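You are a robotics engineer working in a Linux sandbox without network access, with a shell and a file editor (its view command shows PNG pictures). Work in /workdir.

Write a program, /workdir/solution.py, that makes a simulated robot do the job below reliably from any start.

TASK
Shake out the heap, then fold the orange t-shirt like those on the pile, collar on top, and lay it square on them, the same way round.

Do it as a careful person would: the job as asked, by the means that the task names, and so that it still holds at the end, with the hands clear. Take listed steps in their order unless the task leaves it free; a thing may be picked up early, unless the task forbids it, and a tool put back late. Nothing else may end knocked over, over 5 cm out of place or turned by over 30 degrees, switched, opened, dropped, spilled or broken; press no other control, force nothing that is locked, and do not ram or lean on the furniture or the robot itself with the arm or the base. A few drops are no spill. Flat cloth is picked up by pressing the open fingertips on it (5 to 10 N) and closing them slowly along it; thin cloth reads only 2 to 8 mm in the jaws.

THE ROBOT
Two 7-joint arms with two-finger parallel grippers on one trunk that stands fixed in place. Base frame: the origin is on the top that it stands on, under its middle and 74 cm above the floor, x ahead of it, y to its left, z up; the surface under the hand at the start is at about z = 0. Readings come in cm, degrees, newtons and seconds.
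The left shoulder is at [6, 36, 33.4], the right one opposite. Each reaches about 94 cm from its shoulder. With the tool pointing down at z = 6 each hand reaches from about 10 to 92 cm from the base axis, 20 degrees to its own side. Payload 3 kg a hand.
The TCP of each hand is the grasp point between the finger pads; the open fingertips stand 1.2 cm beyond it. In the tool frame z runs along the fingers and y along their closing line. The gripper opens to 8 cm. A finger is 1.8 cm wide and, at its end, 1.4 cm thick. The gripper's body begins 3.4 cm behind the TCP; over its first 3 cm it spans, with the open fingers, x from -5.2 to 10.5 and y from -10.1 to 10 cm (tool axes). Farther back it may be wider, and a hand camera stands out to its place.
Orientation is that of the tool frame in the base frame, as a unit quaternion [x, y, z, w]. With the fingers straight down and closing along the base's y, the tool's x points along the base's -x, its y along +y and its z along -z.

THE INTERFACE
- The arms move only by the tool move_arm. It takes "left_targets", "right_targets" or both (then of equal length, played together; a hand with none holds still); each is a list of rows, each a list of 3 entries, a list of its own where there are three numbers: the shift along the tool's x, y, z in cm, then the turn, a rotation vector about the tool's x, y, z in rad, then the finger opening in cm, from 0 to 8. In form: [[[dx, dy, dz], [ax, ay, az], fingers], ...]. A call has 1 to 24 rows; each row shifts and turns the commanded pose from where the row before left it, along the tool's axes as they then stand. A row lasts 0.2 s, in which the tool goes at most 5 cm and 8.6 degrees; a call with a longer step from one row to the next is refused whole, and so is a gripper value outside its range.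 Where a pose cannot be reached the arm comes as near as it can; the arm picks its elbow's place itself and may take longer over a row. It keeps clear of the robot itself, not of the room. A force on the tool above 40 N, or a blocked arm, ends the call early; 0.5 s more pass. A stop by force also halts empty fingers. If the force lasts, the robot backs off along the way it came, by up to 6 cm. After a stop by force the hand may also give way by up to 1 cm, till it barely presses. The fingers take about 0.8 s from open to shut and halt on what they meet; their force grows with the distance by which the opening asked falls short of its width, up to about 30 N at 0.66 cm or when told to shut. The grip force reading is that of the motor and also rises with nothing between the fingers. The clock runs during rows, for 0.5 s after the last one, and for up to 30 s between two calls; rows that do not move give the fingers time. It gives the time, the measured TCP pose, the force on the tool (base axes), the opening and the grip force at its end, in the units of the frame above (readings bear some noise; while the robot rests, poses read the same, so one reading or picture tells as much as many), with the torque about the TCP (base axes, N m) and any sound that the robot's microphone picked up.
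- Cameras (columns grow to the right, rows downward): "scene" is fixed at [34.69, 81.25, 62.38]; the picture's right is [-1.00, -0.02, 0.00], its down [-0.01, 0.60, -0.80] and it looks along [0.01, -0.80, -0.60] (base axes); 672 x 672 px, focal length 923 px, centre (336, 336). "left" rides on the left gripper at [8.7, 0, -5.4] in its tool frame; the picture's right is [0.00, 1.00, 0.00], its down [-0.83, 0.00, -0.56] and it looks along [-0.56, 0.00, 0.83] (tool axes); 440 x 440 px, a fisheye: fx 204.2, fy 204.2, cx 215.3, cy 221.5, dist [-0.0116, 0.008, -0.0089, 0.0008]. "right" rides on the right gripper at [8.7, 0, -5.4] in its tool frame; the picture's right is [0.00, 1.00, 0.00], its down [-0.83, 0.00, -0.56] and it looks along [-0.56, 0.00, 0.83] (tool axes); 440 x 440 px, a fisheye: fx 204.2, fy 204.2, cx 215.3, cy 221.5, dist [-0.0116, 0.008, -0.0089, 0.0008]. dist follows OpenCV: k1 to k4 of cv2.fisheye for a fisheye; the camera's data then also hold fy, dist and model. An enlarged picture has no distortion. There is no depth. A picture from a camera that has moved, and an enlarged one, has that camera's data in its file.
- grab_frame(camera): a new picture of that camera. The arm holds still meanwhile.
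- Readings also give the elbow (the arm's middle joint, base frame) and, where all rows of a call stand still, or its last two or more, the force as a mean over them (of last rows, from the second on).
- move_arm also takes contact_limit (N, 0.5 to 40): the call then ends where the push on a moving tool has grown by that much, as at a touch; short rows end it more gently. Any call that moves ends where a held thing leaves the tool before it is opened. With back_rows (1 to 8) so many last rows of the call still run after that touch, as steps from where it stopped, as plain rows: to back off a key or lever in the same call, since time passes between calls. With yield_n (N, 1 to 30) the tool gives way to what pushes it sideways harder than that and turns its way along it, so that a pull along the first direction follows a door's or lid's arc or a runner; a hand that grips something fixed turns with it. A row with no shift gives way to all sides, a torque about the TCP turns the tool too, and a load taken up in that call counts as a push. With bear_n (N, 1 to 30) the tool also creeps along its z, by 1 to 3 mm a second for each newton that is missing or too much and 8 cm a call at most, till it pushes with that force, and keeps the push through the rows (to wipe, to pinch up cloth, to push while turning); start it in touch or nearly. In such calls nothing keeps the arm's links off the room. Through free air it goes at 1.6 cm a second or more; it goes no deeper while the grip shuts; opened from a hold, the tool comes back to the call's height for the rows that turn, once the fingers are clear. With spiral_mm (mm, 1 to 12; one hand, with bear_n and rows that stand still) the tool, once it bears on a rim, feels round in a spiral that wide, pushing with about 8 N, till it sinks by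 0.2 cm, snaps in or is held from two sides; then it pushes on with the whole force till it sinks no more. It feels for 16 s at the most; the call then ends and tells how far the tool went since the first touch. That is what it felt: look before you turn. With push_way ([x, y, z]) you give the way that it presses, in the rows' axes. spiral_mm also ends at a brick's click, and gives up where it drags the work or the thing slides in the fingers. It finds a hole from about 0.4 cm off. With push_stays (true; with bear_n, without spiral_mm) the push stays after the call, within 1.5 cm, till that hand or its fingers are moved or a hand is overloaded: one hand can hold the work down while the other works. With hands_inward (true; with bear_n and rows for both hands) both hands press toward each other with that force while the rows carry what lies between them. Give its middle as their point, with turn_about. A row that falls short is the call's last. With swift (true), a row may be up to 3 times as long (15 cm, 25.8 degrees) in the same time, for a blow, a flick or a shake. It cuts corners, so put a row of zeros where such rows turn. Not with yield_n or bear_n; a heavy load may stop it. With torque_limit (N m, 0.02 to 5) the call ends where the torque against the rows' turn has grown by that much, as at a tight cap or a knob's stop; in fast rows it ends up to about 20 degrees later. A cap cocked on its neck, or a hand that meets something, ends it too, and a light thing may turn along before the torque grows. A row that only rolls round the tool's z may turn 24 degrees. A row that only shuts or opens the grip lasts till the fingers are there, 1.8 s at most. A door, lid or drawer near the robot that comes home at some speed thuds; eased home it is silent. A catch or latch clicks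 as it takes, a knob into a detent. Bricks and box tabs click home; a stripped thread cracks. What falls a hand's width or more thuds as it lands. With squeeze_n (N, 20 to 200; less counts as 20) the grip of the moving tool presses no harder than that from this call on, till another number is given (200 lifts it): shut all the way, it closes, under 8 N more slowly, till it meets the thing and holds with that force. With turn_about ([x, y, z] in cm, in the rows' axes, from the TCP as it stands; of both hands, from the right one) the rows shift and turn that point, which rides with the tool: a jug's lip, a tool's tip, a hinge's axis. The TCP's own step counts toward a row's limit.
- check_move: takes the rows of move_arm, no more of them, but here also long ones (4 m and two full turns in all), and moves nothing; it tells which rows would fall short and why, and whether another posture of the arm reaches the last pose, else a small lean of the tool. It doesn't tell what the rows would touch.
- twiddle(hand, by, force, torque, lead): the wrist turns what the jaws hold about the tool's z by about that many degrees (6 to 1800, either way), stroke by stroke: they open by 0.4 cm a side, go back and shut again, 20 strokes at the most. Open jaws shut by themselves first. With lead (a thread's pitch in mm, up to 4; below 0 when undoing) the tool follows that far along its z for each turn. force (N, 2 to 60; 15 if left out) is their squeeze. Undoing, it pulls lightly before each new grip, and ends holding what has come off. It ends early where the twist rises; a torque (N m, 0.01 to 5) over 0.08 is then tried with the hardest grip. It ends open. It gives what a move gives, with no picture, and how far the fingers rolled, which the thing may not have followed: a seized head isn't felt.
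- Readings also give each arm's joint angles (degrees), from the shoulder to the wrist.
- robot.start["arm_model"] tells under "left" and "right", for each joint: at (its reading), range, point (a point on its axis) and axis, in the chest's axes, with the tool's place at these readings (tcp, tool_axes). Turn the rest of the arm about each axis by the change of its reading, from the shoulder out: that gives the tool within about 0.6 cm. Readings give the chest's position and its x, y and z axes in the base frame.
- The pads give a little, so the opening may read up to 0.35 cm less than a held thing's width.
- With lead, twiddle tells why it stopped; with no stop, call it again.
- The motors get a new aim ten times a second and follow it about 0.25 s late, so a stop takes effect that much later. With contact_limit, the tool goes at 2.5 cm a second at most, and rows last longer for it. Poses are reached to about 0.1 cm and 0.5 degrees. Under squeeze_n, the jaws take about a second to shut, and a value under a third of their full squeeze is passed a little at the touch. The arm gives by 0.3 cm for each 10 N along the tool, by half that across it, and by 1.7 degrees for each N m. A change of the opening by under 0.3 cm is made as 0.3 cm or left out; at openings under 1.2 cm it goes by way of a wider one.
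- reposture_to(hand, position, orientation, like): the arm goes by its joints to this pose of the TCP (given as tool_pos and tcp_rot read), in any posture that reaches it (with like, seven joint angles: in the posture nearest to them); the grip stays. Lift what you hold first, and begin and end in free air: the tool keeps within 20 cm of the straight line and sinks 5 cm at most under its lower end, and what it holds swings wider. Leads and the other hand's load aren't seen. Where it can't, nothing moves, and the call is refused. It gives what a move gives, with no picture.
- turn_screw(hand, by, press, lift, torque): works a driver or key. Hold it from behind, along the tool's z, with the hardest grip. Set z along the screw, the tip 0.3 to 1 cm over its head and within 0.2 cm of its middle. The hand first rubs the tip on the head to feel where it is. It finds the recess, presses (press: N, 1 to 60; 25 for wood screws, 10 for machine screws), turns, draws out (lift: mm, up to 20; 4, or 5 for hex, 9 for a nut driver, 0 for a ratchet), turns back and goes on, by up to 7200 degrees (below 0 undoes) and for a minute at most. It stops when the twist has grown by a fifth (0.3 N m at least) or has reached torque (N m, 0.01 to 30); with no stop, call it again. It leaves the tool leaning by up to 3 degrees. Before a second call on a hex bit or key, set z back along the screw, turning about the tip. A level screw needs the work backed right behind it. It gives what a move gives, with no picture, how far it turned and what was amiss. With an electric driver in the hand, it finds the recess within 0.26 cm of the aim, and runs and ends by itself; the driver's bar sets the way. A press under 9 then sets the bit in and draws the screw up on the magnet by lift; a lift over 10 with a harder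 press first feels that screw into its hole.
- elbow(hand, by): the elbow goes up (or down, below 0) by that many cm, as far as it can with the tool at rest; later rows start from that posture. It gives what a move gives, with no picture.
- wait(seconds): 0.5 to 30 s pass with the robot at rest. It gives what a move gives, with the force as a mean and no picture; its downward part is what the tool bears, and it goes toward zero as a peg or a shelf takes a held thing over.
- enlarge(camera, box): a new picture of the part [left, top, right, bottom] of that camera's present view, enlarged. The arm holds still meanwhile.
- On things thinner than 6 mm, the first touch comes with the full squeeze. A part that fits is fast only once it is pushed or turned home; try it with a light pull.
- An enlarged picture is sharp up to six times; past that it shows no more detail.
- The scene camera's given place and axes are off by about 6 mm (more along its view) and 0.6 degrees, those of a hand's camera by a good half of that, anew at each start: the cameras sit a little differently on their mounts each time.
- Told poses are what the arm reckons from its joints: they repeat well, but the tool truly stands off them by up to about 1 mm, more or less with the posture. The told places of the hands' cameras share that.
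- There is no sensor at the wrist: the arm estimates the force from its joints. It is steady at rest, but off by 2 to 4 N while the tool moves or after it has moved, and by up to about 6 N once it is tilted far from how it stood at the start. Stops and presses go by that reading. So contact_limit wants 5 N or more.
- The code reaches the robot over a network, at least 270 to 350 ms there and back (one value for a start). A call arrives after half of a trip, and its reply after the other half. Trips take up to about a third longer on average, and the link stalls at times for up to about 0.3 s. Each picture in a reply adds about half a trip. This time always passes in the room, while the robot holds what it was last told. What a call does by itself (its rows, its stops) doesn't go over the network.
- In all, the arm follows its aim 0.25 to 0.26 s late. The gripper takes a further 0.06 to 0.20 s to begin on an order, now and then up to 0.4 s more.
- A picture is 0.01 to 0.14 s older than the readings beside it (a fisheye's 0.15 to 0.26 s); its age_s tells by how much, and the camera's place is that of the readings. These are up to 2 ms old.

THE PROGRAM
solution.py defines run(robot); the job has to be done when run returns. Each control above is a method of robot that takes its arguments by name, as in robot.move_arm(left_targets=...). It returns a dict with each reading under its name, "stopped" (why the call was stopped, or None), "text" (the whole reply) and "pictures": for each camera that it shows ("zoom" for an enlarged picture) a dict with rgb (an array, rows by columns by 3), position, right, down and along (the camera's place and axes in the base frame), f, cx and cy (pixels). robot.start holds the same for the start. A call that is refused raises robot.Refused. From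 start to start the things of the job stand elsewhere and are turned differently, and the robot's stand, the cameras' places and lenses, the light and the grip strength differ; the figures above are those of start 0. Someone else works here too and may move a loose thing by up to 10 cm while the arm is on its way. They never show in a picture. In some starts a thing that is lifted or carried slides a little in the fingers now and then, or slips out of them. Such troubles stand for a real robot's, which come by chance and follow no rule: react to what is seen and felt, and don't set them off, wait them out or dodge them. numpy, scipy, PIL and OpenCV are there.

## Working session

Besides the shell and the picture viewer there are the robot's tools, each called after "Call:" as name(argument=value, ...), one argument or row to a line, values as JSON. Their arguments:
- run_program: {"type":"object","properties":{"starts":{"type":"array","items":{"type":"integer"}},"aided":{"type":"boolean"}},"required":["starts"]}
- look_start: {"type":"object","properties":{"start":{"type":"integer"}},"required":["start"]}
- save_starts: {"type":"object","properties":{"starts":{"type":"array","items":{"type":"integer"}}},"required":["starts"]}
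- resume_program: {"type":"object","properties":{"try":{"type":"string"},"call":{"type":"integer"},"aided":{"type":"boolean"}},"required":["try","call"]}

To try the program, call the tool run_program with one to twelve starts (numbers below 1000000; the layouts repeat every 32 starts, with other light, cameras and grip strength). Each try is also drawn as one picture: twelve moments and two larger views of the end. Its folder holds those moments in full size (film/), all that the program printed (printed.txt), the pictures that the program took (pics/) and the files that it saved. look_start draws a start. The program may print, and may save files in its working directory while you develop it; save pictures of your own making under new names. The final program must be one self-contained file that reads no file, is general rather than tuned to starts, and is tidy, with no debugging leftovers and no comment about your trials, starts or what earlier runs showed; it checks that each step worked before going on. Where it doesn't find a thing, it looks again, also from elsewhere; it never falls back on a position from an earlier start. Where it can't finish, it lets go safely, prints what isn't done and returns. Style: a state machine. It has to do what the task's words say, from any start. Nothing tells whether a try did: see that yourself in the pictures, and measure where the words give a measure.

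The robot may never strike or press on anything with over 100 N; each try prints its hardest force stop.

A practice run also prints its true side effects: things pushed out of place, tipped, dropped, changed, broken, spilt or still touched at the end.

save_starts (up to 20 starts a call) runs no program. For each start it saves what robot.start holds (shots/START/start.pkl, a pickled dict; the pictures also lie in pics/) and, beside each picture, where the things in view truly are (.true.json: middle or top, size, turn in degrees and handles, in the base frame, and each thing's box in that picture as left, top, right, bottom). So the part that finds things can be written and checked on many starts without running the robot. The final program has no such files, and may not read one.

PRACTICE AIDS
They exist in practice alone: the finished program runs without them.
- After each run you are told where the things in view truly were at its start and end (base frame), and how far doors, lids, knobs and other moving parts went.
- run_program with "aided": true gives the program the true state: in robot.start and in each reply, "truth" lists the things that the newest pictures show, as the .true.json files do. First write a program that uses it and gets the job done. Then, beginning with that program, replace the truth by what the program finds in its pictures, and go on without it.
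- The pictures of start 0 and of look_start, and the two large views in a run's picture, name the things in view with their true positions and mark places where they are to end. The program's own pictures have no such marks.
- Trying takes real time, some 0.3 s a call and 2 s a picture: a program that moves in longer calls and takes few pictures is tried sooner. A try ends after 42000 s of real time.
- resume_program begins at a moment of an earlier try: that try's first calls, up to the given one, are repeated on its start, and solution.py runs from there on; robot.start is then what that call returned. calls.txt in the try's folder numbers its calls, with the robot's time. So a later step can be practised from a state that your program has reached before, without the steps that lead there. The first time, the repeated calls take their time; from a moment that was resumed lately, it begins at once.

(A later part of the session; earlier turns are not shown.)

```bash
cd /workdir; cat src/a_base.py; cat src/c_motion.py
```

```text
"""Shake out the orange t-shirt, fold it, and lay it on the pile of folded shirts.

Lengths are in cm, angles in degrees, places in the robot's base frame.
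"""
from contextlib import suppress
from dataclasses import dataclass, field, replace
from functools import reduce
from itertools import permutations, product, takewhile

import cv2
import numpy as np
from scipy import ndimage
from scipy.spatial.distance import cdist
from scipy.spatial.transform import Rotation

HANDS = ("left", "right")
SIDE = {"left": 1, "right": -1}
OTHER = {"left": "right", "right": "left"}

# The shirt lying flat: distances from its middle line, and down from the collar's points.
SHIRT_LENGTH = 43.0
SHIRT_HALF_WIDTH = 15.6
SLEEVE_SPAN = 48.0
CUFF_DOWN, CUFF_ASIDE = 13.5, 22.2
ARMPIT_DOWN = 21.0
SUN_DOWN = 13.3         # the yellow sun of the print on its front

PILE_HEIGHT = 4.2
POT_HEIGHT = 10.0
RAILING_HEIGHT = 33.0


class Trouble(Exception):
    """A step did not work out; the shirt has to be looked at again."""


def vec(*values):
    return np.array(values, float)


def unit(v):
    return np.asarray(v, float) / (np.linalg.norm(v, axis=-1, keepdims=True) + 1e-9)


def square_to(way, v):
    """The part of v that is at right angles to this unit vector."""
    return v - way * np.sum(v * way, -1, keepdims=True)


def heading(angle):
    return vec(np.cos(np.radians(angle)), np.sin(np.radians(angle)))


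def bearing(v):
    return np.degrees(np.arctan2(v[1], v[0]))


def left_of(v):
    return vec(-v[1], v[0])


def leftward(v):
    """This direction or its opposite, whichever points to the robot's left."""
    return v if v[1] >= 0 else -v


def wrapped(angle, period=360.0):
    return (angle + period / 2) % period - period / 2


def at(xy, z):
    return vec(xy[0], xy[1], z)


# ---------------------------------------------------------------- moving

UPPER_ARM, FOREARM = 32.7, 39.3
FOREARM_KINK = 12.0     # between the forearm's own axis and the line from elbow to wrist
WRIST_BEHIND_TCP = 20.7
WRIST_OFFSET = 8.8
# The gripper, its camera and the wrist as balls in the tool frame: x, y, z, radius. The first four lie on its axis.
HAND_BALLS = np.array(
    [(0, 0, 0, -2), (0, 0, -6.9, 3.3), (0, 0, -14, 5.2), (0, 0, -WRIST_BEHIND_TCP, 5.5), (0, 0, -25, 5)]
    + [(0, y, -6.9, 3.3) for y in (-7, -3.5, 3.5, 7)]
    + [(0, y, z, 1.2) for y in (-9.1, 9.1) for z in (-4.7, -9.2)]
    + [(8.5, 0, -5.6, 2.2), (9.7, 0, -4.8, 1.3), (5, 0, -8, 1.8), (5, 0, -13.5, 4)]
    + [(-3.1, 0, -5.6, 2.2), (-4.7, 0, -3.9, 0.5)], float)
# The forearm as balls: share of the way from its end to the elbow, offset toward the other arm, radius.
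FOREARM_BALLS = np.array([(1, 0, 7), (0.65, 0, 6), (0.33, 5, 5), (0, 8, 5.2), (0, 0, 6)])
BALL_RADII = np.r_[HAND_BALLS[:, 3], FOREARM_BALLS[:, 2]]
# How far apart the balls of the two arms have to stay. The robot itself keeps each forearm's end off the other hand.
BALLS_APART = BALL_RADII[:, None] + BALL_RADII + 1.0
BALLS_APART[-1, :4] = BALLS_APART[:4, -1] = 17.0
# The ways the wrist may lean away from upright, in degrees toward x and toward y.
LEANS = np.array([(a, b) for a in range(-55, 56, 5) for b in range(-55, 56, 5) if np.hypot(a, b) <= 56], float)
LEAN_CHANGE_COSTS = (cdist(LEANS, LEANS) / 9) ** 2
IMPOSSIBLE = 1000.0


def tilt(lean):
    return Rotation.from_rotvec(np.asarray(lean) @ [[0, 1, 0], [-1, 0, 0]], degrees=True).as_matrix()


def upright(yaw):
    """Tool axes for fingers pointing down; at yaw 0 they close along y, the camera toward the robot."""
    c, s = heading(yaw)
    return np.array([[-c, -s, 0], [-s, c, 0], [0, 0, -1]])


def attitude(yaw, lean):
    return tilt(lean) @ upright(yaw)


TILTS = tilt(LEANS)


def lean_allowance(axes, gap):
    """The shift that lets leaning jaws start as high as upright ones, and press their way down to the same place."""
    drop = float(np.abs(axes[2]) @ [0.9, gap / 2 + 1.4, 1.2]) - 1.2
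    up = -axes[:, 2]
    return at(up[:2] * (1.2 + (0.55 + drop) / up[2]), drop)


@dataclass
class Aim:
    """Where a hand is to be. It leans as asked if there is room.

    With exact, it is about to pinch: its fingertips are to meet the cloth where those of upright jaws would.
    drift then shifts it while it closes, so that one finger moves less than the other.
    """
    place: np.ndarray
    yaw: float
    gap: float
    lean: tuple = (0.0, 0.0)
    exact: bool = False
    drift: np.ndarray = None

    def to(self, place, **changes):
        return replace(self, place=np.asarray(place, float), **{"exact": False, **changes})

    def part_way(self, goal, share):
        return replace(goal, place=self.place + share * (goal.place - self.place),
                       yaw=self.yaw + share * (goal.yaw - self.yaw),
                       gap=self.gap + share * (goal.gap - self.gap),
                       exact=goal.exact and (self.exact or share == 1))


@dataclass
class Room:
    """What the hands have to keep clear of. Until they are seen, the bounds lie close."""
    shoulders: dict
    wall: float = 48.0
    left: float = 52.0
    right: float = -58.0
    pile: Box = None
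    pots: list = field(default_factory=list)

    def clearance(self, points):
        x, y, z = np.moveaxis(points, -1, 0)
        gaps = [z - 0.4, self.wall - x, y - self.right, np.maximum(self.left - y, z - RAILING_HEIGHT),
                np.hypot(x, y) - 5.5]
        gaps += [np.maximum(np.hypot(x - s[0], y - s[1]), z - s[2]) - 10.0 for s in self.shoulders.values()]
        gaps += [np.maximum(np.hypot(x - p[0], y - p[1]) - 6.5, z - POT_HEIGHT) for p in self.pots]
        if self.pile:
            beyond = np.abs(self.pile.local(points)) - vec(self.pile.length, self.pile.width) / 2
            gaps.append(np.maximum(np.maximum(beyond[..., 0], beyond[..., 1]) - 1.0, z - PILE_HEIGHT))
        return reduce(np.minimum, gaps)

    def arm(self, hand, place, axes):
        """For one or many attitudes of a hand, with the elbow up: the centres of the arm's balls,
        how far the arm is stretched, and how far the wrist is bent down."""
        shoulder, fingers = self.shoulders[hand], axes[..., 2]
        wrist = place - WRIST_BEHIND_TCP * fingers
        offset = homeward = unit(square_to(fingers, shoulder - wrist))
        for _ in range(2):
            end = wrist + WRIST_OFFSET * offset
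            stretch = np.linalg.norm(end - shoulder, axis=-1, keepdims=True)
            out = (end - shoulder) / stretch
            up = unit(square_to(out, vec(0, 0, 1)))
            dip = np.arccos(np.clip((FOREARM ** 2 + stretch ** 2 - UPPER_ARM ** 2) / (2 * FOREARM * stretch), -1, 1))
            to_elbow, along = (np.sin(a) * up - np.cos(a) * out for a in (dip, dip + np.radians(FOREARM_KINK)))
            slant = square_to(fingers, along)
            bend = np.sum(slant * homeward, -1, keepdims=True)
            offset = unit(slant + (np.abs(bend) - bend + 0.1) * homeward)
        ways = np.stack([FOREARM * to_elbow, SIDE[hand] * np.cross(offset, fingers)], -2)
        balls = np.concatenate([place + HAND_BALLS[:, :3] @ np.swapaxes(axes, -1, -2),
                                (wrist + WRIST_OFFSET * offset)[..., None, :] + FOREARM_BALLS[:, :2] @ ways], -2)
        return balls, stretch[..., 0], np.degrees(np.arctan2(bend[..., 0], -np.sum(along * fingers, -1)))

    def strain(self, hand, step, other_axes=None):
        """For each lean of a hand, how bad it is at this step: too close to things, or near the arm's limits.

        While the other hand's axes are not settled, this one only goes half the way to make room for it.
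        """
        aim, other, settled = step[hand], step[OTHER[hand]], other_axes is not None
        axes = TILTS @ upright(aim.yaw)
        balls, stretch, bend = self.arm(hand, aim.place, axes)
        other_balls = self.arm(OTHER[hand], other.place, other_axes if settled else attitude(other.yaw, other.lean))[0]
        apart = cdist(balls.reshape(-1, 3), other_balls).reshape(len(LEANS), *BALLS_APART.shape)
        apart = (apart - BALLS_APART).min((1, 2))
        room = np.minimum((self.clearance(balls) - BALL_RADII).min(1), apart if settled else np.inf)
        wrist = aim.place - WRIST_BEHIND_TCP * axes[..., 2]
        out = (wrist - self.shoulders[hand])[:, :2]
        # The last joint's angle is read off the forearm's end as the tool sees it; the yaw tells the whole turns.
        rough = aim.yaw - bearing(out.T)
        twist = SIDE[hand] * (rough + wrapped(bearing(np.einsum("nij,ni->jn", axes, balls[:, -1] - wrist)) - rough))
        slope = np.degrees(np.abs(np.arcsin(axes[:, 2, 1]) - np.arcsin(attitude(aim.yaw, aim.lean)[2, 1])))

        def over(value, limit, scale):
            return (np.maximum(value - limit, 0) / scale) ** 2

        cost = ((np.linalg.norm(LEANS - aim.lean, axis=1) / 20) ** 2 + over(-room, -1.6, 0.4)
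                + over(-stretch, -28, 2.0) + over(stretch, 66.5, 0.8)
                + over(-np.linalg.norm(out, axis=1), -24, 2.5) + over(-bend, -28, 10.0)
                + over(np.abs(twist + 45), 130, 8.0) + aim.exact * over(slope, 0, 3.0) + over(-apart, -1.6, 6.0))
        return cost + IMPOSSIBLE * ((room < 0.3) | (stretch < 22.5) | (stretch > 70.3) | (np.abs(twist + 45) > 158))

    def effort(self, steps):
        """How hard these steps would be, the hands leaning as suits them best."""
        totals = []
        for step in steps:
            axes, costs = {}, {}
            for hand in ("left", "right", "left"):
                cost = self.strain(hand, step, axes.get(OTHER[hand]))
                costs[hand], axes[hand] = cost.min(), attitude(step[hand].yaw, LEANS[cost.argmin()])
            totals.append(sum(costs.values()))
            if totals[-1] >= IMPOSSIBLE:
                break
        return max(totals) + 0.3 * np.mean(totals)


def smoothest_leans(costs, first_lean):
    """The run of leans with the least cost and change, and the worst cost on the way."""
    total = costs[0] + (np.linalg.norm(LEANS - first_lean, axis=1) / 9) ** 2
    came_from = []
    for cost in costs[1:]:
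        options = LEAN_CHANGE_COSTS + total
        came_from.append(options.argmin(1))
        total = options[np.arange(len(LEANS)), came_from[-1]] + cost
    chosen = [total.argmin()]
    for back in reversed(came_from):
        chosen.insert(0, back[chosen[0]])
    return LEANS[chosen], max(cost[k] for cost, k in zip(costs, chosen))


class Arms:
    """Moves both hands along steps given in the base frame, and takes their pictures."""

    def __init__(self, robot):
        self.robot = robot
        self.readings = start = robot.start
        chest, chest_axes = np.array(start["chest position"]), np.array(start["chest axes"])
        self.room = Room({h: chest + np.array(start["arm_model"][h]["point"][1]) @ chest_axes for h in HANDS})
        self.aims = {h: Aim(self.place(h), 0.0, 8.0) for h in HANDS}
        self.adopt_readings()
        self.mounts = {h: self.in_tool_frame(h, start["pictures"][h]) for h in HANDS}

    def place(self, hand):
        return np.array(self.readings[f"{hand}_tool_pos"])

    def axes(self, hand):
        return Rotation.from_quat(self.readings[f"{hand}_tcp_rot"]).as_matrix()

    def gap(self, hand):
        return self.readings[f"{hand}_finger_gap"]

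    def lean(self, hand):
        up = -self.axes(hand)[:, 2]
        return unit(up[:2]) * np.degrees(np.arccos(np.clip(up[2], -1, 1)))

    def adopt_readings(self):
        """Takes the measured poses as the present aims."""
        for hand, aim in self.aims.items():
            turn = attitude(aim.yaw, self.lean(hand)).T @ self.axes(hand)
            self.aims[hand] = aim.to(self.place(hand), yaw=aim.yaw - bearing(turn[:, 0]))

    def in_tool_frame(self, hand, picture):
        mount = {key: value for key, value in picture.items() if key != "rgb"}
        mount["position"] = self.axes(hand).T @ (picture["position"] - self.place(hand))
        mount.update({key: self.axes(hand).T @ picture[key] for key in ("right", "down", "along")})
        return mount

    def camera(self, hand):
        camera = dict(self.mounts[hand])
        camera.update({key: self.axes(hand) @ camera[key] for key in ("position", "right", "down", "along")})
        camera["position"] = camera["position"] + self.place(hand)
        return camera

    def picture(self, hand, places=None):
        """The hand camera's whole picture, or an enlargement that holds these places."""
        if places is not None:
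            u, v = project(self.camera(hand), places)
            half = max(np.ptp(u), np.ptp(v)) / 2 + 4
            column, row = (u.min() + u.max()) / 2, (v.min() + v.max()) / 2
            box = np.round([column - half, row - half, column + half, row + half]).astype(int)
            if box.min() >= 0 and box.max() <= 440 and half < 150:
                return self.robot.enlarge(camera=hand, box=box.tolist())["pictures"]["zoom"]
        return self.robot.grab_frame(camera=hand)["pictures"][hand]

    def track(self, steps, speed):
        """Cuts the steps into rows. A step may give a number of rows under "rows"."""
        last, rows = dict(self.aims), []
        for step in steps:
            goal = {hand: step.get(hand, last[hand]) for hand in HANDS}
            need = max(max(np.linalg.norm(goal[h].place - last[h].place) / speed,
                           abs(goal[h].yaw - last[h].yaw) / max(2 * speed, 12)) for h in HANDS)
            count = max(step.get("rows", 1), int(np.ceil(need - 1e-6)))
            rows += [{h: last[h].part_way(goal[h], (k + 1) / count) for h in HANDS} for k in range(count)]
            last = goal
        return rows

    def leans_for(self, hand, rows, other_axes):
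        """One hand's tool axes for each row, and the worst cost on the way."""
        costs = [self.room.strain(hand, row, other_axes and other_axes[k]) for k, row in enumerate(rows)]
        # A hand that starts in a tight spot must still be able to leave it.
        for row, cost in zip(rows, costs):
            if cost.min() < IMPOSSIBLE or np.linalg.norm(row[hand].place - self.place(hand)) > 6:
                break
            cost -= IMPOSSIBLE
        leans, worst = smoothest_leans(costs, self.lean(hand))
        return [attitude(row[hand].yaw, lean) for row, lean in zip(rows, leans)], worst

    def plan(self, rows, hands):
        """Tool axes for each row of the moving hands, so that they keep clear of the room and each other."""
        for order in permutations(hands):
            axes, worst = {h: [self.axes(h)] * len(rows) for h in HANDS if h not in hands}, {}
            for hand in order + order[:-1]:
                axes[hand], worst[hand] = self.leans_for(hand, rows, axes.get(OTHER[hand]))
            if max(worst.values()) < IMPOSSIBLE:
                return axes
        raise Trouble(f"the {max(worst, key=worst.get)} hand has no room for its next move")

    def move(self, steps, speed=4.6, keep_lean=False, **options):
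        """Goes through the steps, each a dict of hand to Aim; speed is in cm a row."""
        hands = [hand for hand in HANDS if any(hand in step for step in steps)]
        rows = self.track(steps, speed)
        axes = {h: [self.axes(h)] * len(rows) for h in hands} if keep_lean else self.plan(rows, hands)
        poses = {h: [(self.place(h), self.axes(h), None)] for h in hands}
        longest_turn = np.radians(25.0 if "swift" in options else 8.4)
        for k, row in enumerate(rows):
            row.update({h: row[h].to(row[h].place + lean_allowance(axes[h][k], row[h].gap))
                        for h in hands if row[h].exact})
            turns = {h: Rotation.from_matrix(poses[h][-1][1].T @ axes[h][k]).as_rotvec() for h in hands}
            parts = max(1, int(np.ceil(max(np.linalg.norm(turn) for turn in turns.values()) / longest_turn)))
            for hand in hands:
                place, start_axes, _ = poses[hand][-1]
                poses[hand] += [(place + share * (row[hand].place - place),
                                 start_axes @ Rotation.from_rotvec(share * turns[hand]).as_matrix(), row[hand].gap)
                                for share in np.arange(1, parts + 1) / parts]
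        self.aims.update({hand: rows[-1][hand] for hand in hands})
        self.send(poses, options)
        short = max(np.linalg.norm(self.place(h) - self.aims[h].place) for h in hands)
        if "bear_n" in options or short > 1.5:
            self.adopt_readings()
        if short > 2.5 and "bear_n" not in options:
            raise Trouble("a hand did not get to its place")

    def send(self, poses, options):
        count = len(next(iter(poses.values()))) - 1
        for part in np.array_split(np.arange(count), -(-count // 24)):
            targets = {f"{hand}_targets": [
                [(run[k][1].T @ (run[k + 1][0] - run[k][0])).tolist(),
                 Rotation.from_matrix(run[k][1].T @ run[k + 1][1]).as_rotvec().tolist(), float(run[k + 1][2])]
                for k in part] for hand, run in poses.items()}
            try:
                self.readings = self.robot.move_arm(**targets, **options)
                reason = self.readings["stopped"]
            except self.robot.Refused as refusal:
                reason = str(refusal)
            if reason:
                self.adopt_readings()
                raise Trouble(reason)

    def upper_arm_roll(self, hand):
        return abs(self.readings[f"{hand}_joint angles"][2])

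    def raise_elbows(self):
        """Brings an arm that has wandered into a twisted posture back, its elbow up."""
        for hand in HANDS:
            shoulder = self.room.shoulders[hand]
            axis = unit(self.room.arm(hand, self.place(hand), self.axes(hand))[0][-1] - shoulder)
            spoke = square_to(axis, np.array(self.readings[f"{hand}_elbow"]) - shoulder)
            sunk = np.linalg.norm(spoke) * np.sqrt(1 - axis[2] ** 2) - spoke[2]
            inward = SIDE[hand] * spoke[:2] @ left_of(axis) < 0
            joints, roll = np.array(self.readings[f"{hand}_joint angles"]), self.upper_arm_roll(hand)
            elbow_swing = UPPER_ARM * abs(heading(joints[1])[1]) * (1 - heading(roll / 2)[0])
            with suppress(self.robot.Refused):
                if roll > 25 and elbow_swing < 4 and self.place(hand)[2] > 30:
                    joints[[0, 1, 2, 4]] = -SIDE[hand] * bearing(axis), joints[1] * np.sign(90 - roll), 0, 0
                    self.readings = self.robot.reposture_to(hand=hand, position=self.place(hand).tolist(),
                                                            orientation=self.readings[f"{hand}_tcp_rot"],
                                                            like=joints.tolist())
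                elif sunk > (0.3 if inward else 1.3):
                    self.readings = self.robot.elbow(hand=hand, by=float(max(sunk, 1.0)))

    def pinch(self, grips, force=7.0):
        """Comes down open on the cloth, presses, and closes along it. Gives the thickness in each pair of jaws."""
        self.move([{**{h: grip.to(grip.place + [0, 0, height], exact=height < 2) for h, grip in grips.items()},
                    "rows": rows} for height, rows in ((4.5, 1), (1.4, 1), (0, 2))])
        # What an arm reads while it still hovers counts toward the press without being one.
        force = float(np.clip(6 + max(self.readings[f"{hand}_contact_force"][2] for hand in grips), force, 10))
        self.move([{**{h: self.aims[h].to(self.place(h)) for h in grips}, "rows": 3}], keep_lean=True, bear_n=force)
        pressed = {h: self.aims[h] for h in grips}
        closing = [{h: replace(aim, gap=0.0) for h, aim in pressed.items()}]
        if all(grip.drift is not None for grip in grips.values()):
            closing = [{**{h: aim.to(aim.place + at(share * grips[h].drift, rise), gap=aim.gap * (1 - share))
                           for h, aim in pressed.items()}, "rows": rows}
                       for share, rise, rows in ((0.7, 0, 4), (1, 0.5, 2))]
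        try:
            self.move([{**pressed, "rows": 2}, *closing], keep_lean=True, bear_n=force)
        except Trouble:
            if max(self.gap(hand) for hand in grips) > 1.3:
                raise
        return {hand: self.gap(hand) for hand in grips}
```

```bash
cd /workdir; sed -n 1,330p src/d_task.py
```

```text
# ---------------------------------------------------------------- the job

PRESS_HEIGHT = 2.3
EDGE_BITE = 1.0         # how far inside an edge the open jaws are centred
EDGE_DRIFT = 1.6        # their shift while closing, which keeps the finger on the cloth still
END_BITE = 4.8          # how much of a thick pack's end is gathered between the jaws
HEM_MARGIN = 1.7        # how far above the hem the shirt's sides are taken to spread it
SPLAY = 8.0             # how far the wrists of two hands side by side lean apart
PILE_RIM = 0.7          # the lower shirts stand out of the top one by this much
TIME_FOR_FRESH_STARTS = 650.0
TIME_LIMIT = 1000.0


def closing_along(way):
    """The yaw at which the fingers close along this direction."""
    return bearing(way) - 90


def turns_of(yaws):
    """Every way round that the hands can be turned with their fingers closing along the same lines."""
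    choices = [[wrapped(yaw, 180) + half_turn for half_turn in (-180, 0, 180)] for yaw in yaws.values()]
    return [dict(zip(yaws, choice)) for choice in product(*choices)]


def pair(x, y, z, span, yaws):
    """A step with the closed hands side by side, span apart."""
    return {h: Aim(vec(x, y + SIDE[h] * span / 2, z), yaws[h], 0.0) for h in HANDS}


def arc(starts, ends, count, rise=0.75):
    """Steps that swing held cloth over a fold line, from the start aims to the end aims."""
    steps = []
    for angle in np.pi * np.arange(1, count + 1) / count:
        step = {}
        for hand, end in ends.items():
            chord = end.place - starts[hand].place
            place = starts[hand].place + chord * (1 - np.cos(angle)) / 2
            step[hand] = end.to(place + [0, 0, rise * np.linalg.norm(chord) / 2 * np.sin(angle)])
        steps.append(step)
    return steps


class Job:
    """The state machine: each state is a method that returns the next state's name.

    Every state that handles the shirt is followed by one that looks at the outcome and chooses the next.
    """
    LOOKING_STATES = ("survey", "inspect", "inspect_sides", "inspect_packet", "check")

    def __init__(self, robot):
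        self.arms = Arms(robot)
        self.room = self.arms.room
        self.table_colours = {hand: PlanView(robot.start["pictures"][hand], 0, (22, 48, -10, 50)).table_colour
                              for hand in HANDS}
        self.start_picture = robot.start["pictures"]["right"]
        self.shirt_near = vec(38, 28)
        self.shirt = self.ends = self.hem = self.spread = self.packet = self.handle = self.side = None
        self.history = []       # the steps carried out since the shirt was last hung up by one corner
        self.trail = []         # the way that the hands have come with the cloth
        self.last_look = "survey"
        self.troubles = 0
        self.left_to_do = "the shirt is not shaken out, folded or laid on the pile"

    # ------------------------------------------------------------ looking

    def view(self, hand, picture, height, box=None):
        box = box or (2, self.room.wall - 0.5, self.room.right + 0.5, self.room.left - 0.5)
        return PlanView(picture, height, box, self.table_colours[hand])

    def lookout(self, over):
        return Aim(vec(np.clip(over[0] + 4, 34, self.room.wall - 13), over[1], 38), 0.0, 8.0, (10.0, 0.0))

    def out_of_the_way(self, hand, ys):
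        """Where a hand waits while the other one works at these distances to the left."""
        y = SIDE[hand] * max(np.max(SIDE[hand] * np.asarray(ys)) + 29, 20)
        return self.lookout((32, np.clip(y, self.room.right + 14, self.room.left - 4)))

    def go_look(self, hand, over):
        """Takes one camera over a place, and the other hand out of its way."""
        y = np.clip(over[1], self.room.right + 16, self.room.left - 14)
        goal = {hand: self.lookout((over[0], y)), OTHER[hand]: self.out_of_the_way(OTHER[hand], y)}
        if any(np.linalg.norm(goal[h].place - self.arms.place(h)) > 3 or abs(self.arms.aims[h].yaw) > 5
               for h in HANDS):
            self.travel(goal)

    def travel(self, goal):
        """Moves empty hands through the air; when their ways cross, one after the other."""
        self.arms.raise_elbows()
        here = self.arms.aims
        clear = {h: here[h].to(at(here[h].place, max(here[h].place[2], 13))) for h in HANDS}
        over = {h: aim.to(at(aim.place, max(aim.place[2], 13))) for h, aim in goal.items()}
        routes = [[clear, over]]
        routes += [[clear, {first: over[first]}, over] for first in HANDS]
        routes += [[clear, {first: over[first].to(over[first].place + [0, 14 * SIDE[first], 8])},
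                    {OTHER[first]: over[OTHER[first]]}, over] for first in HANDS]
        least = self.room.effort([clear, over])
        efforts = []
        for route in routes:
            efforts.append(self.room.effort(self.arms.track(route, 8.0)[1:]))
            if efforts[-1] < least + 6:
                break
        self.arms.move(routes[int(np.argmin(efforts))])
        self.arms.raise_elbows()

    def orange_things(self, hand, picture, height):
        view = self.view(hand, picture, height)
        shapes = view.blobs(view.orange() | view.yellow(), 60)
        return [shape for shape in shapes
                if shape.area > 220 or all(np.linalg.norm(shape.centre - pot) > 9 for pot in self.room.pots)]

    def find_shirt(self, height=0.6):
        """The shirt's outline, seen from straight above."""
        places = [self.shirt_near, vec(36, 30), vec(36, 0), vec(36, -32), vec(56, 10)]
        centred = False
        while places:
            over = places.pop(0)
            hand = "left" if over[1] > -12 else "right"
            self.go_look(hand, over)
            shapes = self.orange_things(hand, self.arms.picture(hand), height)
            if not shapes:
                continue
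            self.shirt_near = shapes[0].centre
            if not centred and np.linalg.norm(self.lookout(self.shirt_near).place - self.arms.place(hand)) > 7:
                places.insert(0, self.shirt_near)
                centred = True
                continue
            rim = shapes[0].outline[::8]
            rim = rim + 2.5 * (rim - self.shirt_near) / np.linalg.norm(rim - self.shirt_near, axis=1)[:, None]
            picture = self.arms.picture(hand, np.c_[rim, np.full(len(rim), height)])
            self.shirt = (self.orange_things(hand, picture, height) or shapes)[0]
            return self.shirt
        raise Trouble("the orange shirt is nowhere to be seen")

    def find_pile(self):
        """Measures the pile and notes the pots beside it."""
        known = [self.room.pile.centre] if self.room.pile else []
        for over in known + [vec(34, -32), vec(50, -40), vec(30, -15), vec(36, 20)]:
            hand = "right" if over[1] < 10 else "left"
            self.go_look(hand, over)
            picture = self.arms.picture(hand)
            pile = find_pile(self.view(hand, picture, PILE_HEIGHT - 0.2))
            if pile:
                self.room.pile = pile
                tops = self.view(hand, picture, POT_HEIGHT - 2)
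                self.room.pots = [shape.centre for shape in tops.blobs(tops.orange(), 50)
                                  if shape.area < 220 and shape.centre[1] < pile.centre[1]]
                return pile
        raise Trouble("the pile is nowhere to be seen")

    def pile_edge(self, near=0.0, far=200.0):
        """How far to the left the pile reaches between these distances from the robot."""
        pile = self.room.pile
        side = np.array([pile.place(a * pile.length, b * pile.width)
                         for a in np.linspace(-0.52, 0.52, 15) for b in np.linspace(-0.5, 0.56, 9)])
        return max(side[(side[:, 0] > near) & (side[:, 0] < far), 1], default=-60.0)

    def off_the_pile(self, place, way):
        """The first place along this way where open fingers have room beside the pile, unless it lies on it."""
        pile = self.room.pile
        places = [place + step * way for step in range(5)]
        return next((p for p in places if pile.covers(p) or pile.excess(p) > 4), places[-1])

    def fold_line(self, side, down):
        """How far from the middle a side is folded. The lower half is a little narrower, to stay hidden."""
        taper = 1.0 if self.room_at_the_hem() else 0.2
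        return self.room.pile.width / 2 - np.interp(down, [CUFF_DOWN, SHIRT_LENGTH], [0, taper]) - 0.3 * (side == "right")

    def room_at_the_hem(self):
        """Whether jaws that close along the shirt fit between its hem and the wall."""
        return self.spread.place(self.spread.length, 0)[0] < self.room.wall - 8.5

    def lowest_grip(self, margin):
        """How far down the shirt its sides are taken: above a turned-back hem, and this far from the wall."""
        length = self.spread.length
        return min(length - max(2.5, (SHIRT_LENGTH - length) / 2), self.room.wall - margin - self.spread.top[0])

    def edge(self, side, ideal, first, last):
        """Of the points between first and last that lie about farthest out on a side, the one nearest to ideal.

        All are distances down from the collar; the point comes as its distances down and out.
        """
        outline = self.shirt.outline
        down, aside = self.spread.local(outline)
        aside = np.where((down > first) & (down < last), SIDE[side] * aside, -100)
        by_the_pile = np.array([self.room.pile.excess(point) < 3.5 for point in outline])
        index = np.argmin(np.abs(down - ideal) - 0.5 * aside + 100 * (aside < aside.max() - 3) + 20 * by_the_pile)
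        return down[index], aside[index]

    def overhangs(self, side):
        """Where to take the hem's part and the sleeve's part of a side, if they lie well beyond the fold line."""
        lowest = self.lowest_grip(5.0)
        points = [self.edge(side, lowest, ARMPIT_DOWN + 3, lowest + 0.3), self.edge(side, CUFF_DOWN, 0, ARMPIT_DOWN)]
        return [(down, aside) for down, aside in points if aside > self.fold_line(side, down) + 2.0]

    def end_grips(self, middle, way, span, height, lean):
        """Grips, still without a yaw, for the end of a thick pack that faces this way.

        One finger of each hand stands on the pack and stays there; the other one comes from beyond its end.
        """
        across = leftward(left_of(way))
        ahead, aside = ((self.shirt.outline - middle) @ np.stack([way, across], 1)).T
        ends = {h: ahead[np.argmax(ahead - 20 * np.maximum(np.abs(aside - SIDE[h] * span / 2) - 0.9, 0))] for h in HANDS}
        anchor = min(ends.values()) - END_BITE
        gaps = {h: min(ends[h] + 1.1 - anchor, 8.0) for h in HANDS}
        return {h: Aim(at(middle + (anchor + gaps[h] / 2) * way + SIDE[h] * span / 2 * across, height), 0.0, gaps[h],
                       tuple(SPLAY * SIDE[h] * across + lean * way), True, (0.4 - gaps[h] / 2) * way) for h in HANDS}

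    # ------------------------------------------------------------ handling

    def with_idle_hand(self, plan):
        """A plan (a list of steps) completed by a waiting place for the hand that it doesn't use."""
        idle = {OTHER[h]: self.out_of_the_way(OTHER[h], [step[h].place[1] for step in plan])
                for h in plan[0] if OTHER[h] not in plan[0]}
        return [{**step, **idle} for step in plan]

    def easiest(self, plans, drawbacks=None):
        """The plan that strains the arms least; after trouble, the runners-up get their turn."""
        efforts = np.array([self.room.effort(self.with_idle_hand(plan)) for plan in plans])
        if not plans or efforts.min() >= IMPOSSIBLE:
            raise Trouble("the hands have no room to take the shirt there")
        efforts += [sum(abs(aim.yaw) for aim in plan[0].values()) / 200 for plan in plans]
        efforts += drawbacks or 0
        good = [index for index in np.argsort(efforts) if efforts[index] < efforts.min() + 10 + 20 * self.troubles]
        return plans[good[self.troubles % len(good)]]

    def take(self, plan, least=0.0, force=7.0):
        """Pinches the cloth at a plan's first step, and makes sure that every hand has some.

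        At the first go, it has to be at least that thick.
        """
        for hand in plan[0]:
            if self.arms.upper_arm_roll(hand) > 70:
                # There the upper arm stands upright, and can roll back without a swing of the elbow.
                self.go_look(hand, (32, -7 * SIDE[hand]))
        self.travel(self.with_idle_hand(plan)[0])
        if min(self.arms.pinch(plan[0], force).values()) < max(0.08, least * (not self.troubles)):
            raise Trouble("a pinch caught too little cloth")
        self.trail = [{h: self.arms.aims[h].to(self.arms.place(h) + [0, 0, 1]) for h in plan[0]}]

    def carry(self, steps, slack=1.5, **options):
        """Moves with the cloth held, to within slack of the last step, and makes sure that it is still held."""
        hands = list(self.trail[0])
        self.trail += [{h: step[h] for h in hands} for step in steps]
        try:
            self.arms.move(steps, **options)
        except Trouble:
            if any(np.linalg.norm(self.arms.place(h) - steps[-1][h].place) > slack for h in hands):
                raise
        if any(self.arms.gap(hand) < 0.05 for hand in hands):
            raise Trouble("the cloth slipped out of the fingers")

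    def let_go(self, hands, opening=3.0):
        """Opens the hands, draws the fingers out of the cloth, and lifts them."""
        arms, self.trail = self.arms, []
        with suppress(Trouble):
            arms.move([{**{h: arms.aims[h].to(arms.place(h) - back * arms.axes(h)[:, 2], gap=opening) for h in hands},
                        "rows": rows} for back, rows in ((0.2, 3), (0.6, 2), (3, 1))], keep_lean=True)
        if any(arms.gap(hand) < opening / 2 for hand in hands):
            arms.move([{h: arms.aims[h].to(arms.place(h), gap=opening) for h in hands}], keep_lean=True)
        with suppress(Trouble):
            arms.move([{h: arms.aims[h].to(arms.place(h) + [0, 0, 6], lean=tuple(arms.lean(h))) for h in hands}])

    def shake(self):
        held = {hand: self.arms.aims[hand] for hand in self.trail[0]}
        jerks = [{h: aim.to(aim.place - [0, 0, dip]) for h, aim in held.items()} for dip in (9, 9, 0, 0) * 2]
        self.arms.move(jerks, speed=12.0, keep_lean=True, swift=True)

    def start_afresh(self, handle):
        """Has the shirt hung up again by the corner near this place."""
        self.handle = handle
        self.left_to_do = "the shirt is not folded or laid on the pile"
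        return "hang"

    # ------------------------------------------------------------ states: shaking out

    def survey(self):
        """Finds the walls, the table's edge and the pile."""
        self.arms.move([{h: aim.to(at(aim.place, 38)) for h, aim in self.arms.aims.items()}], keep_lean=True)
        x, y, _ = self.start_picture["position"]
        self.room.wall = table_end(self.view("right", self.start_picture, 0, (x - 5, 110, y - 15, y + 15)),
                                   0, 1) or self.room.wall
        self.go_look("right", (32, -30))
        left, right = (self.arms.picture(hand) for hand in HANDS)
        self.room.wall = table_end(self.view("right", right, 0, (25, 110, -22, 8)), 0, 1) or self.room.wall
        self.room.left = table_end(self.view("left", left, 0, (16, 45, 20, 100)), 1, 1) or self.room.left
        self.room.right = -100.0
        beyond_pile = self.find_pile().corners()[:, 1].min() - 3
        self.room.right = table_end(self.view("right", right, 0, (14, 45, -100, beyond_pile)), 1, -1) or -60.0
        shapes = self.orange_things("left", left, 3.0)
        if shapes:
            self.shirt_near = shapes[0].centre
        return "inspect"

    def inspect(self):
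        """Looks how the shirt lies, and chooses what brings it nearer to lying open."""
        shirt = self.find_shirt()
        if not self.history:
            return "hang"
        self.hem = next((hem for hem in find_hems(shirt) if hem.error < 5.0), None)
        if self.hem and (self.history[-1] != "hang" or shirt.area > 800):
            return "turn_over"
        self.ends = far_ends(shirt) if self.history[-1] == "hang" else next_ends(shirt)
        if np.linalg.norm(self.ends[0] - self.ends[1]) > 30 and self.history.count("shake_open") < 4:
            return "shake_open"
        return self.start_afresh(far_ends(shirt)[0])

    def hang(self):
        """Lifts the shirt by one corner, shakes it, and draws it out along the table."""
        x, end = min(38.0, self.room.wall - 19), max(-18.0, self.pile_edge(20, 48) + 7)
        corners = flaps(self.shirt)
        if self.handle is not None:
            corners.sort(key=lambda flap: np.linalg.norm(flap[0] - self.handle))
        plans, drawbacks = [], []
        for rank, (corner, along, inward) in enumerate(corners[:3]):
            grip = corner + 2.3 * along + 1.3 * inward
            height = PRESS_HEIGHT + 1.0 * bool(self.history) + PILE_HEIGHT * self.room.pile.covers(grip)
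            above = np.maximum(grip + 8 * unit(self.shirt.centre - corner), [32, -100])
            turn = wrapped(90 - bearing(self.shirt.centre - corner))
            for hand, share in product(HANDS, (1, 0)):
                for yaws in turns_of({hand: closing_along(along)}):
                    first, last = yaws[hand], yaws[hand] + share * turn
                    plans.append([{hand: Aim(at(grip, height), first, 3.0, tuple(-15 * inward), exact=True)},
                                  {hand: Aim(at(grip, 22), first, 0.0)}, {hand: Aim(at(above, 55), last, 0.0)},
                                  {hand: Aim(vec(x, end + 36, 57), last, 0.0)}, {hand: Aim(vec(x, end, 3), last, 0.0)}])
                    drawbacks.append(30 * rank + 6 * (1 - share))
        plan = self.easiest(plans, drawbacks)
        hanging, drawn_out = plan[-2:]
        self.take(plan)
        self.history, self.handle = [], None
```

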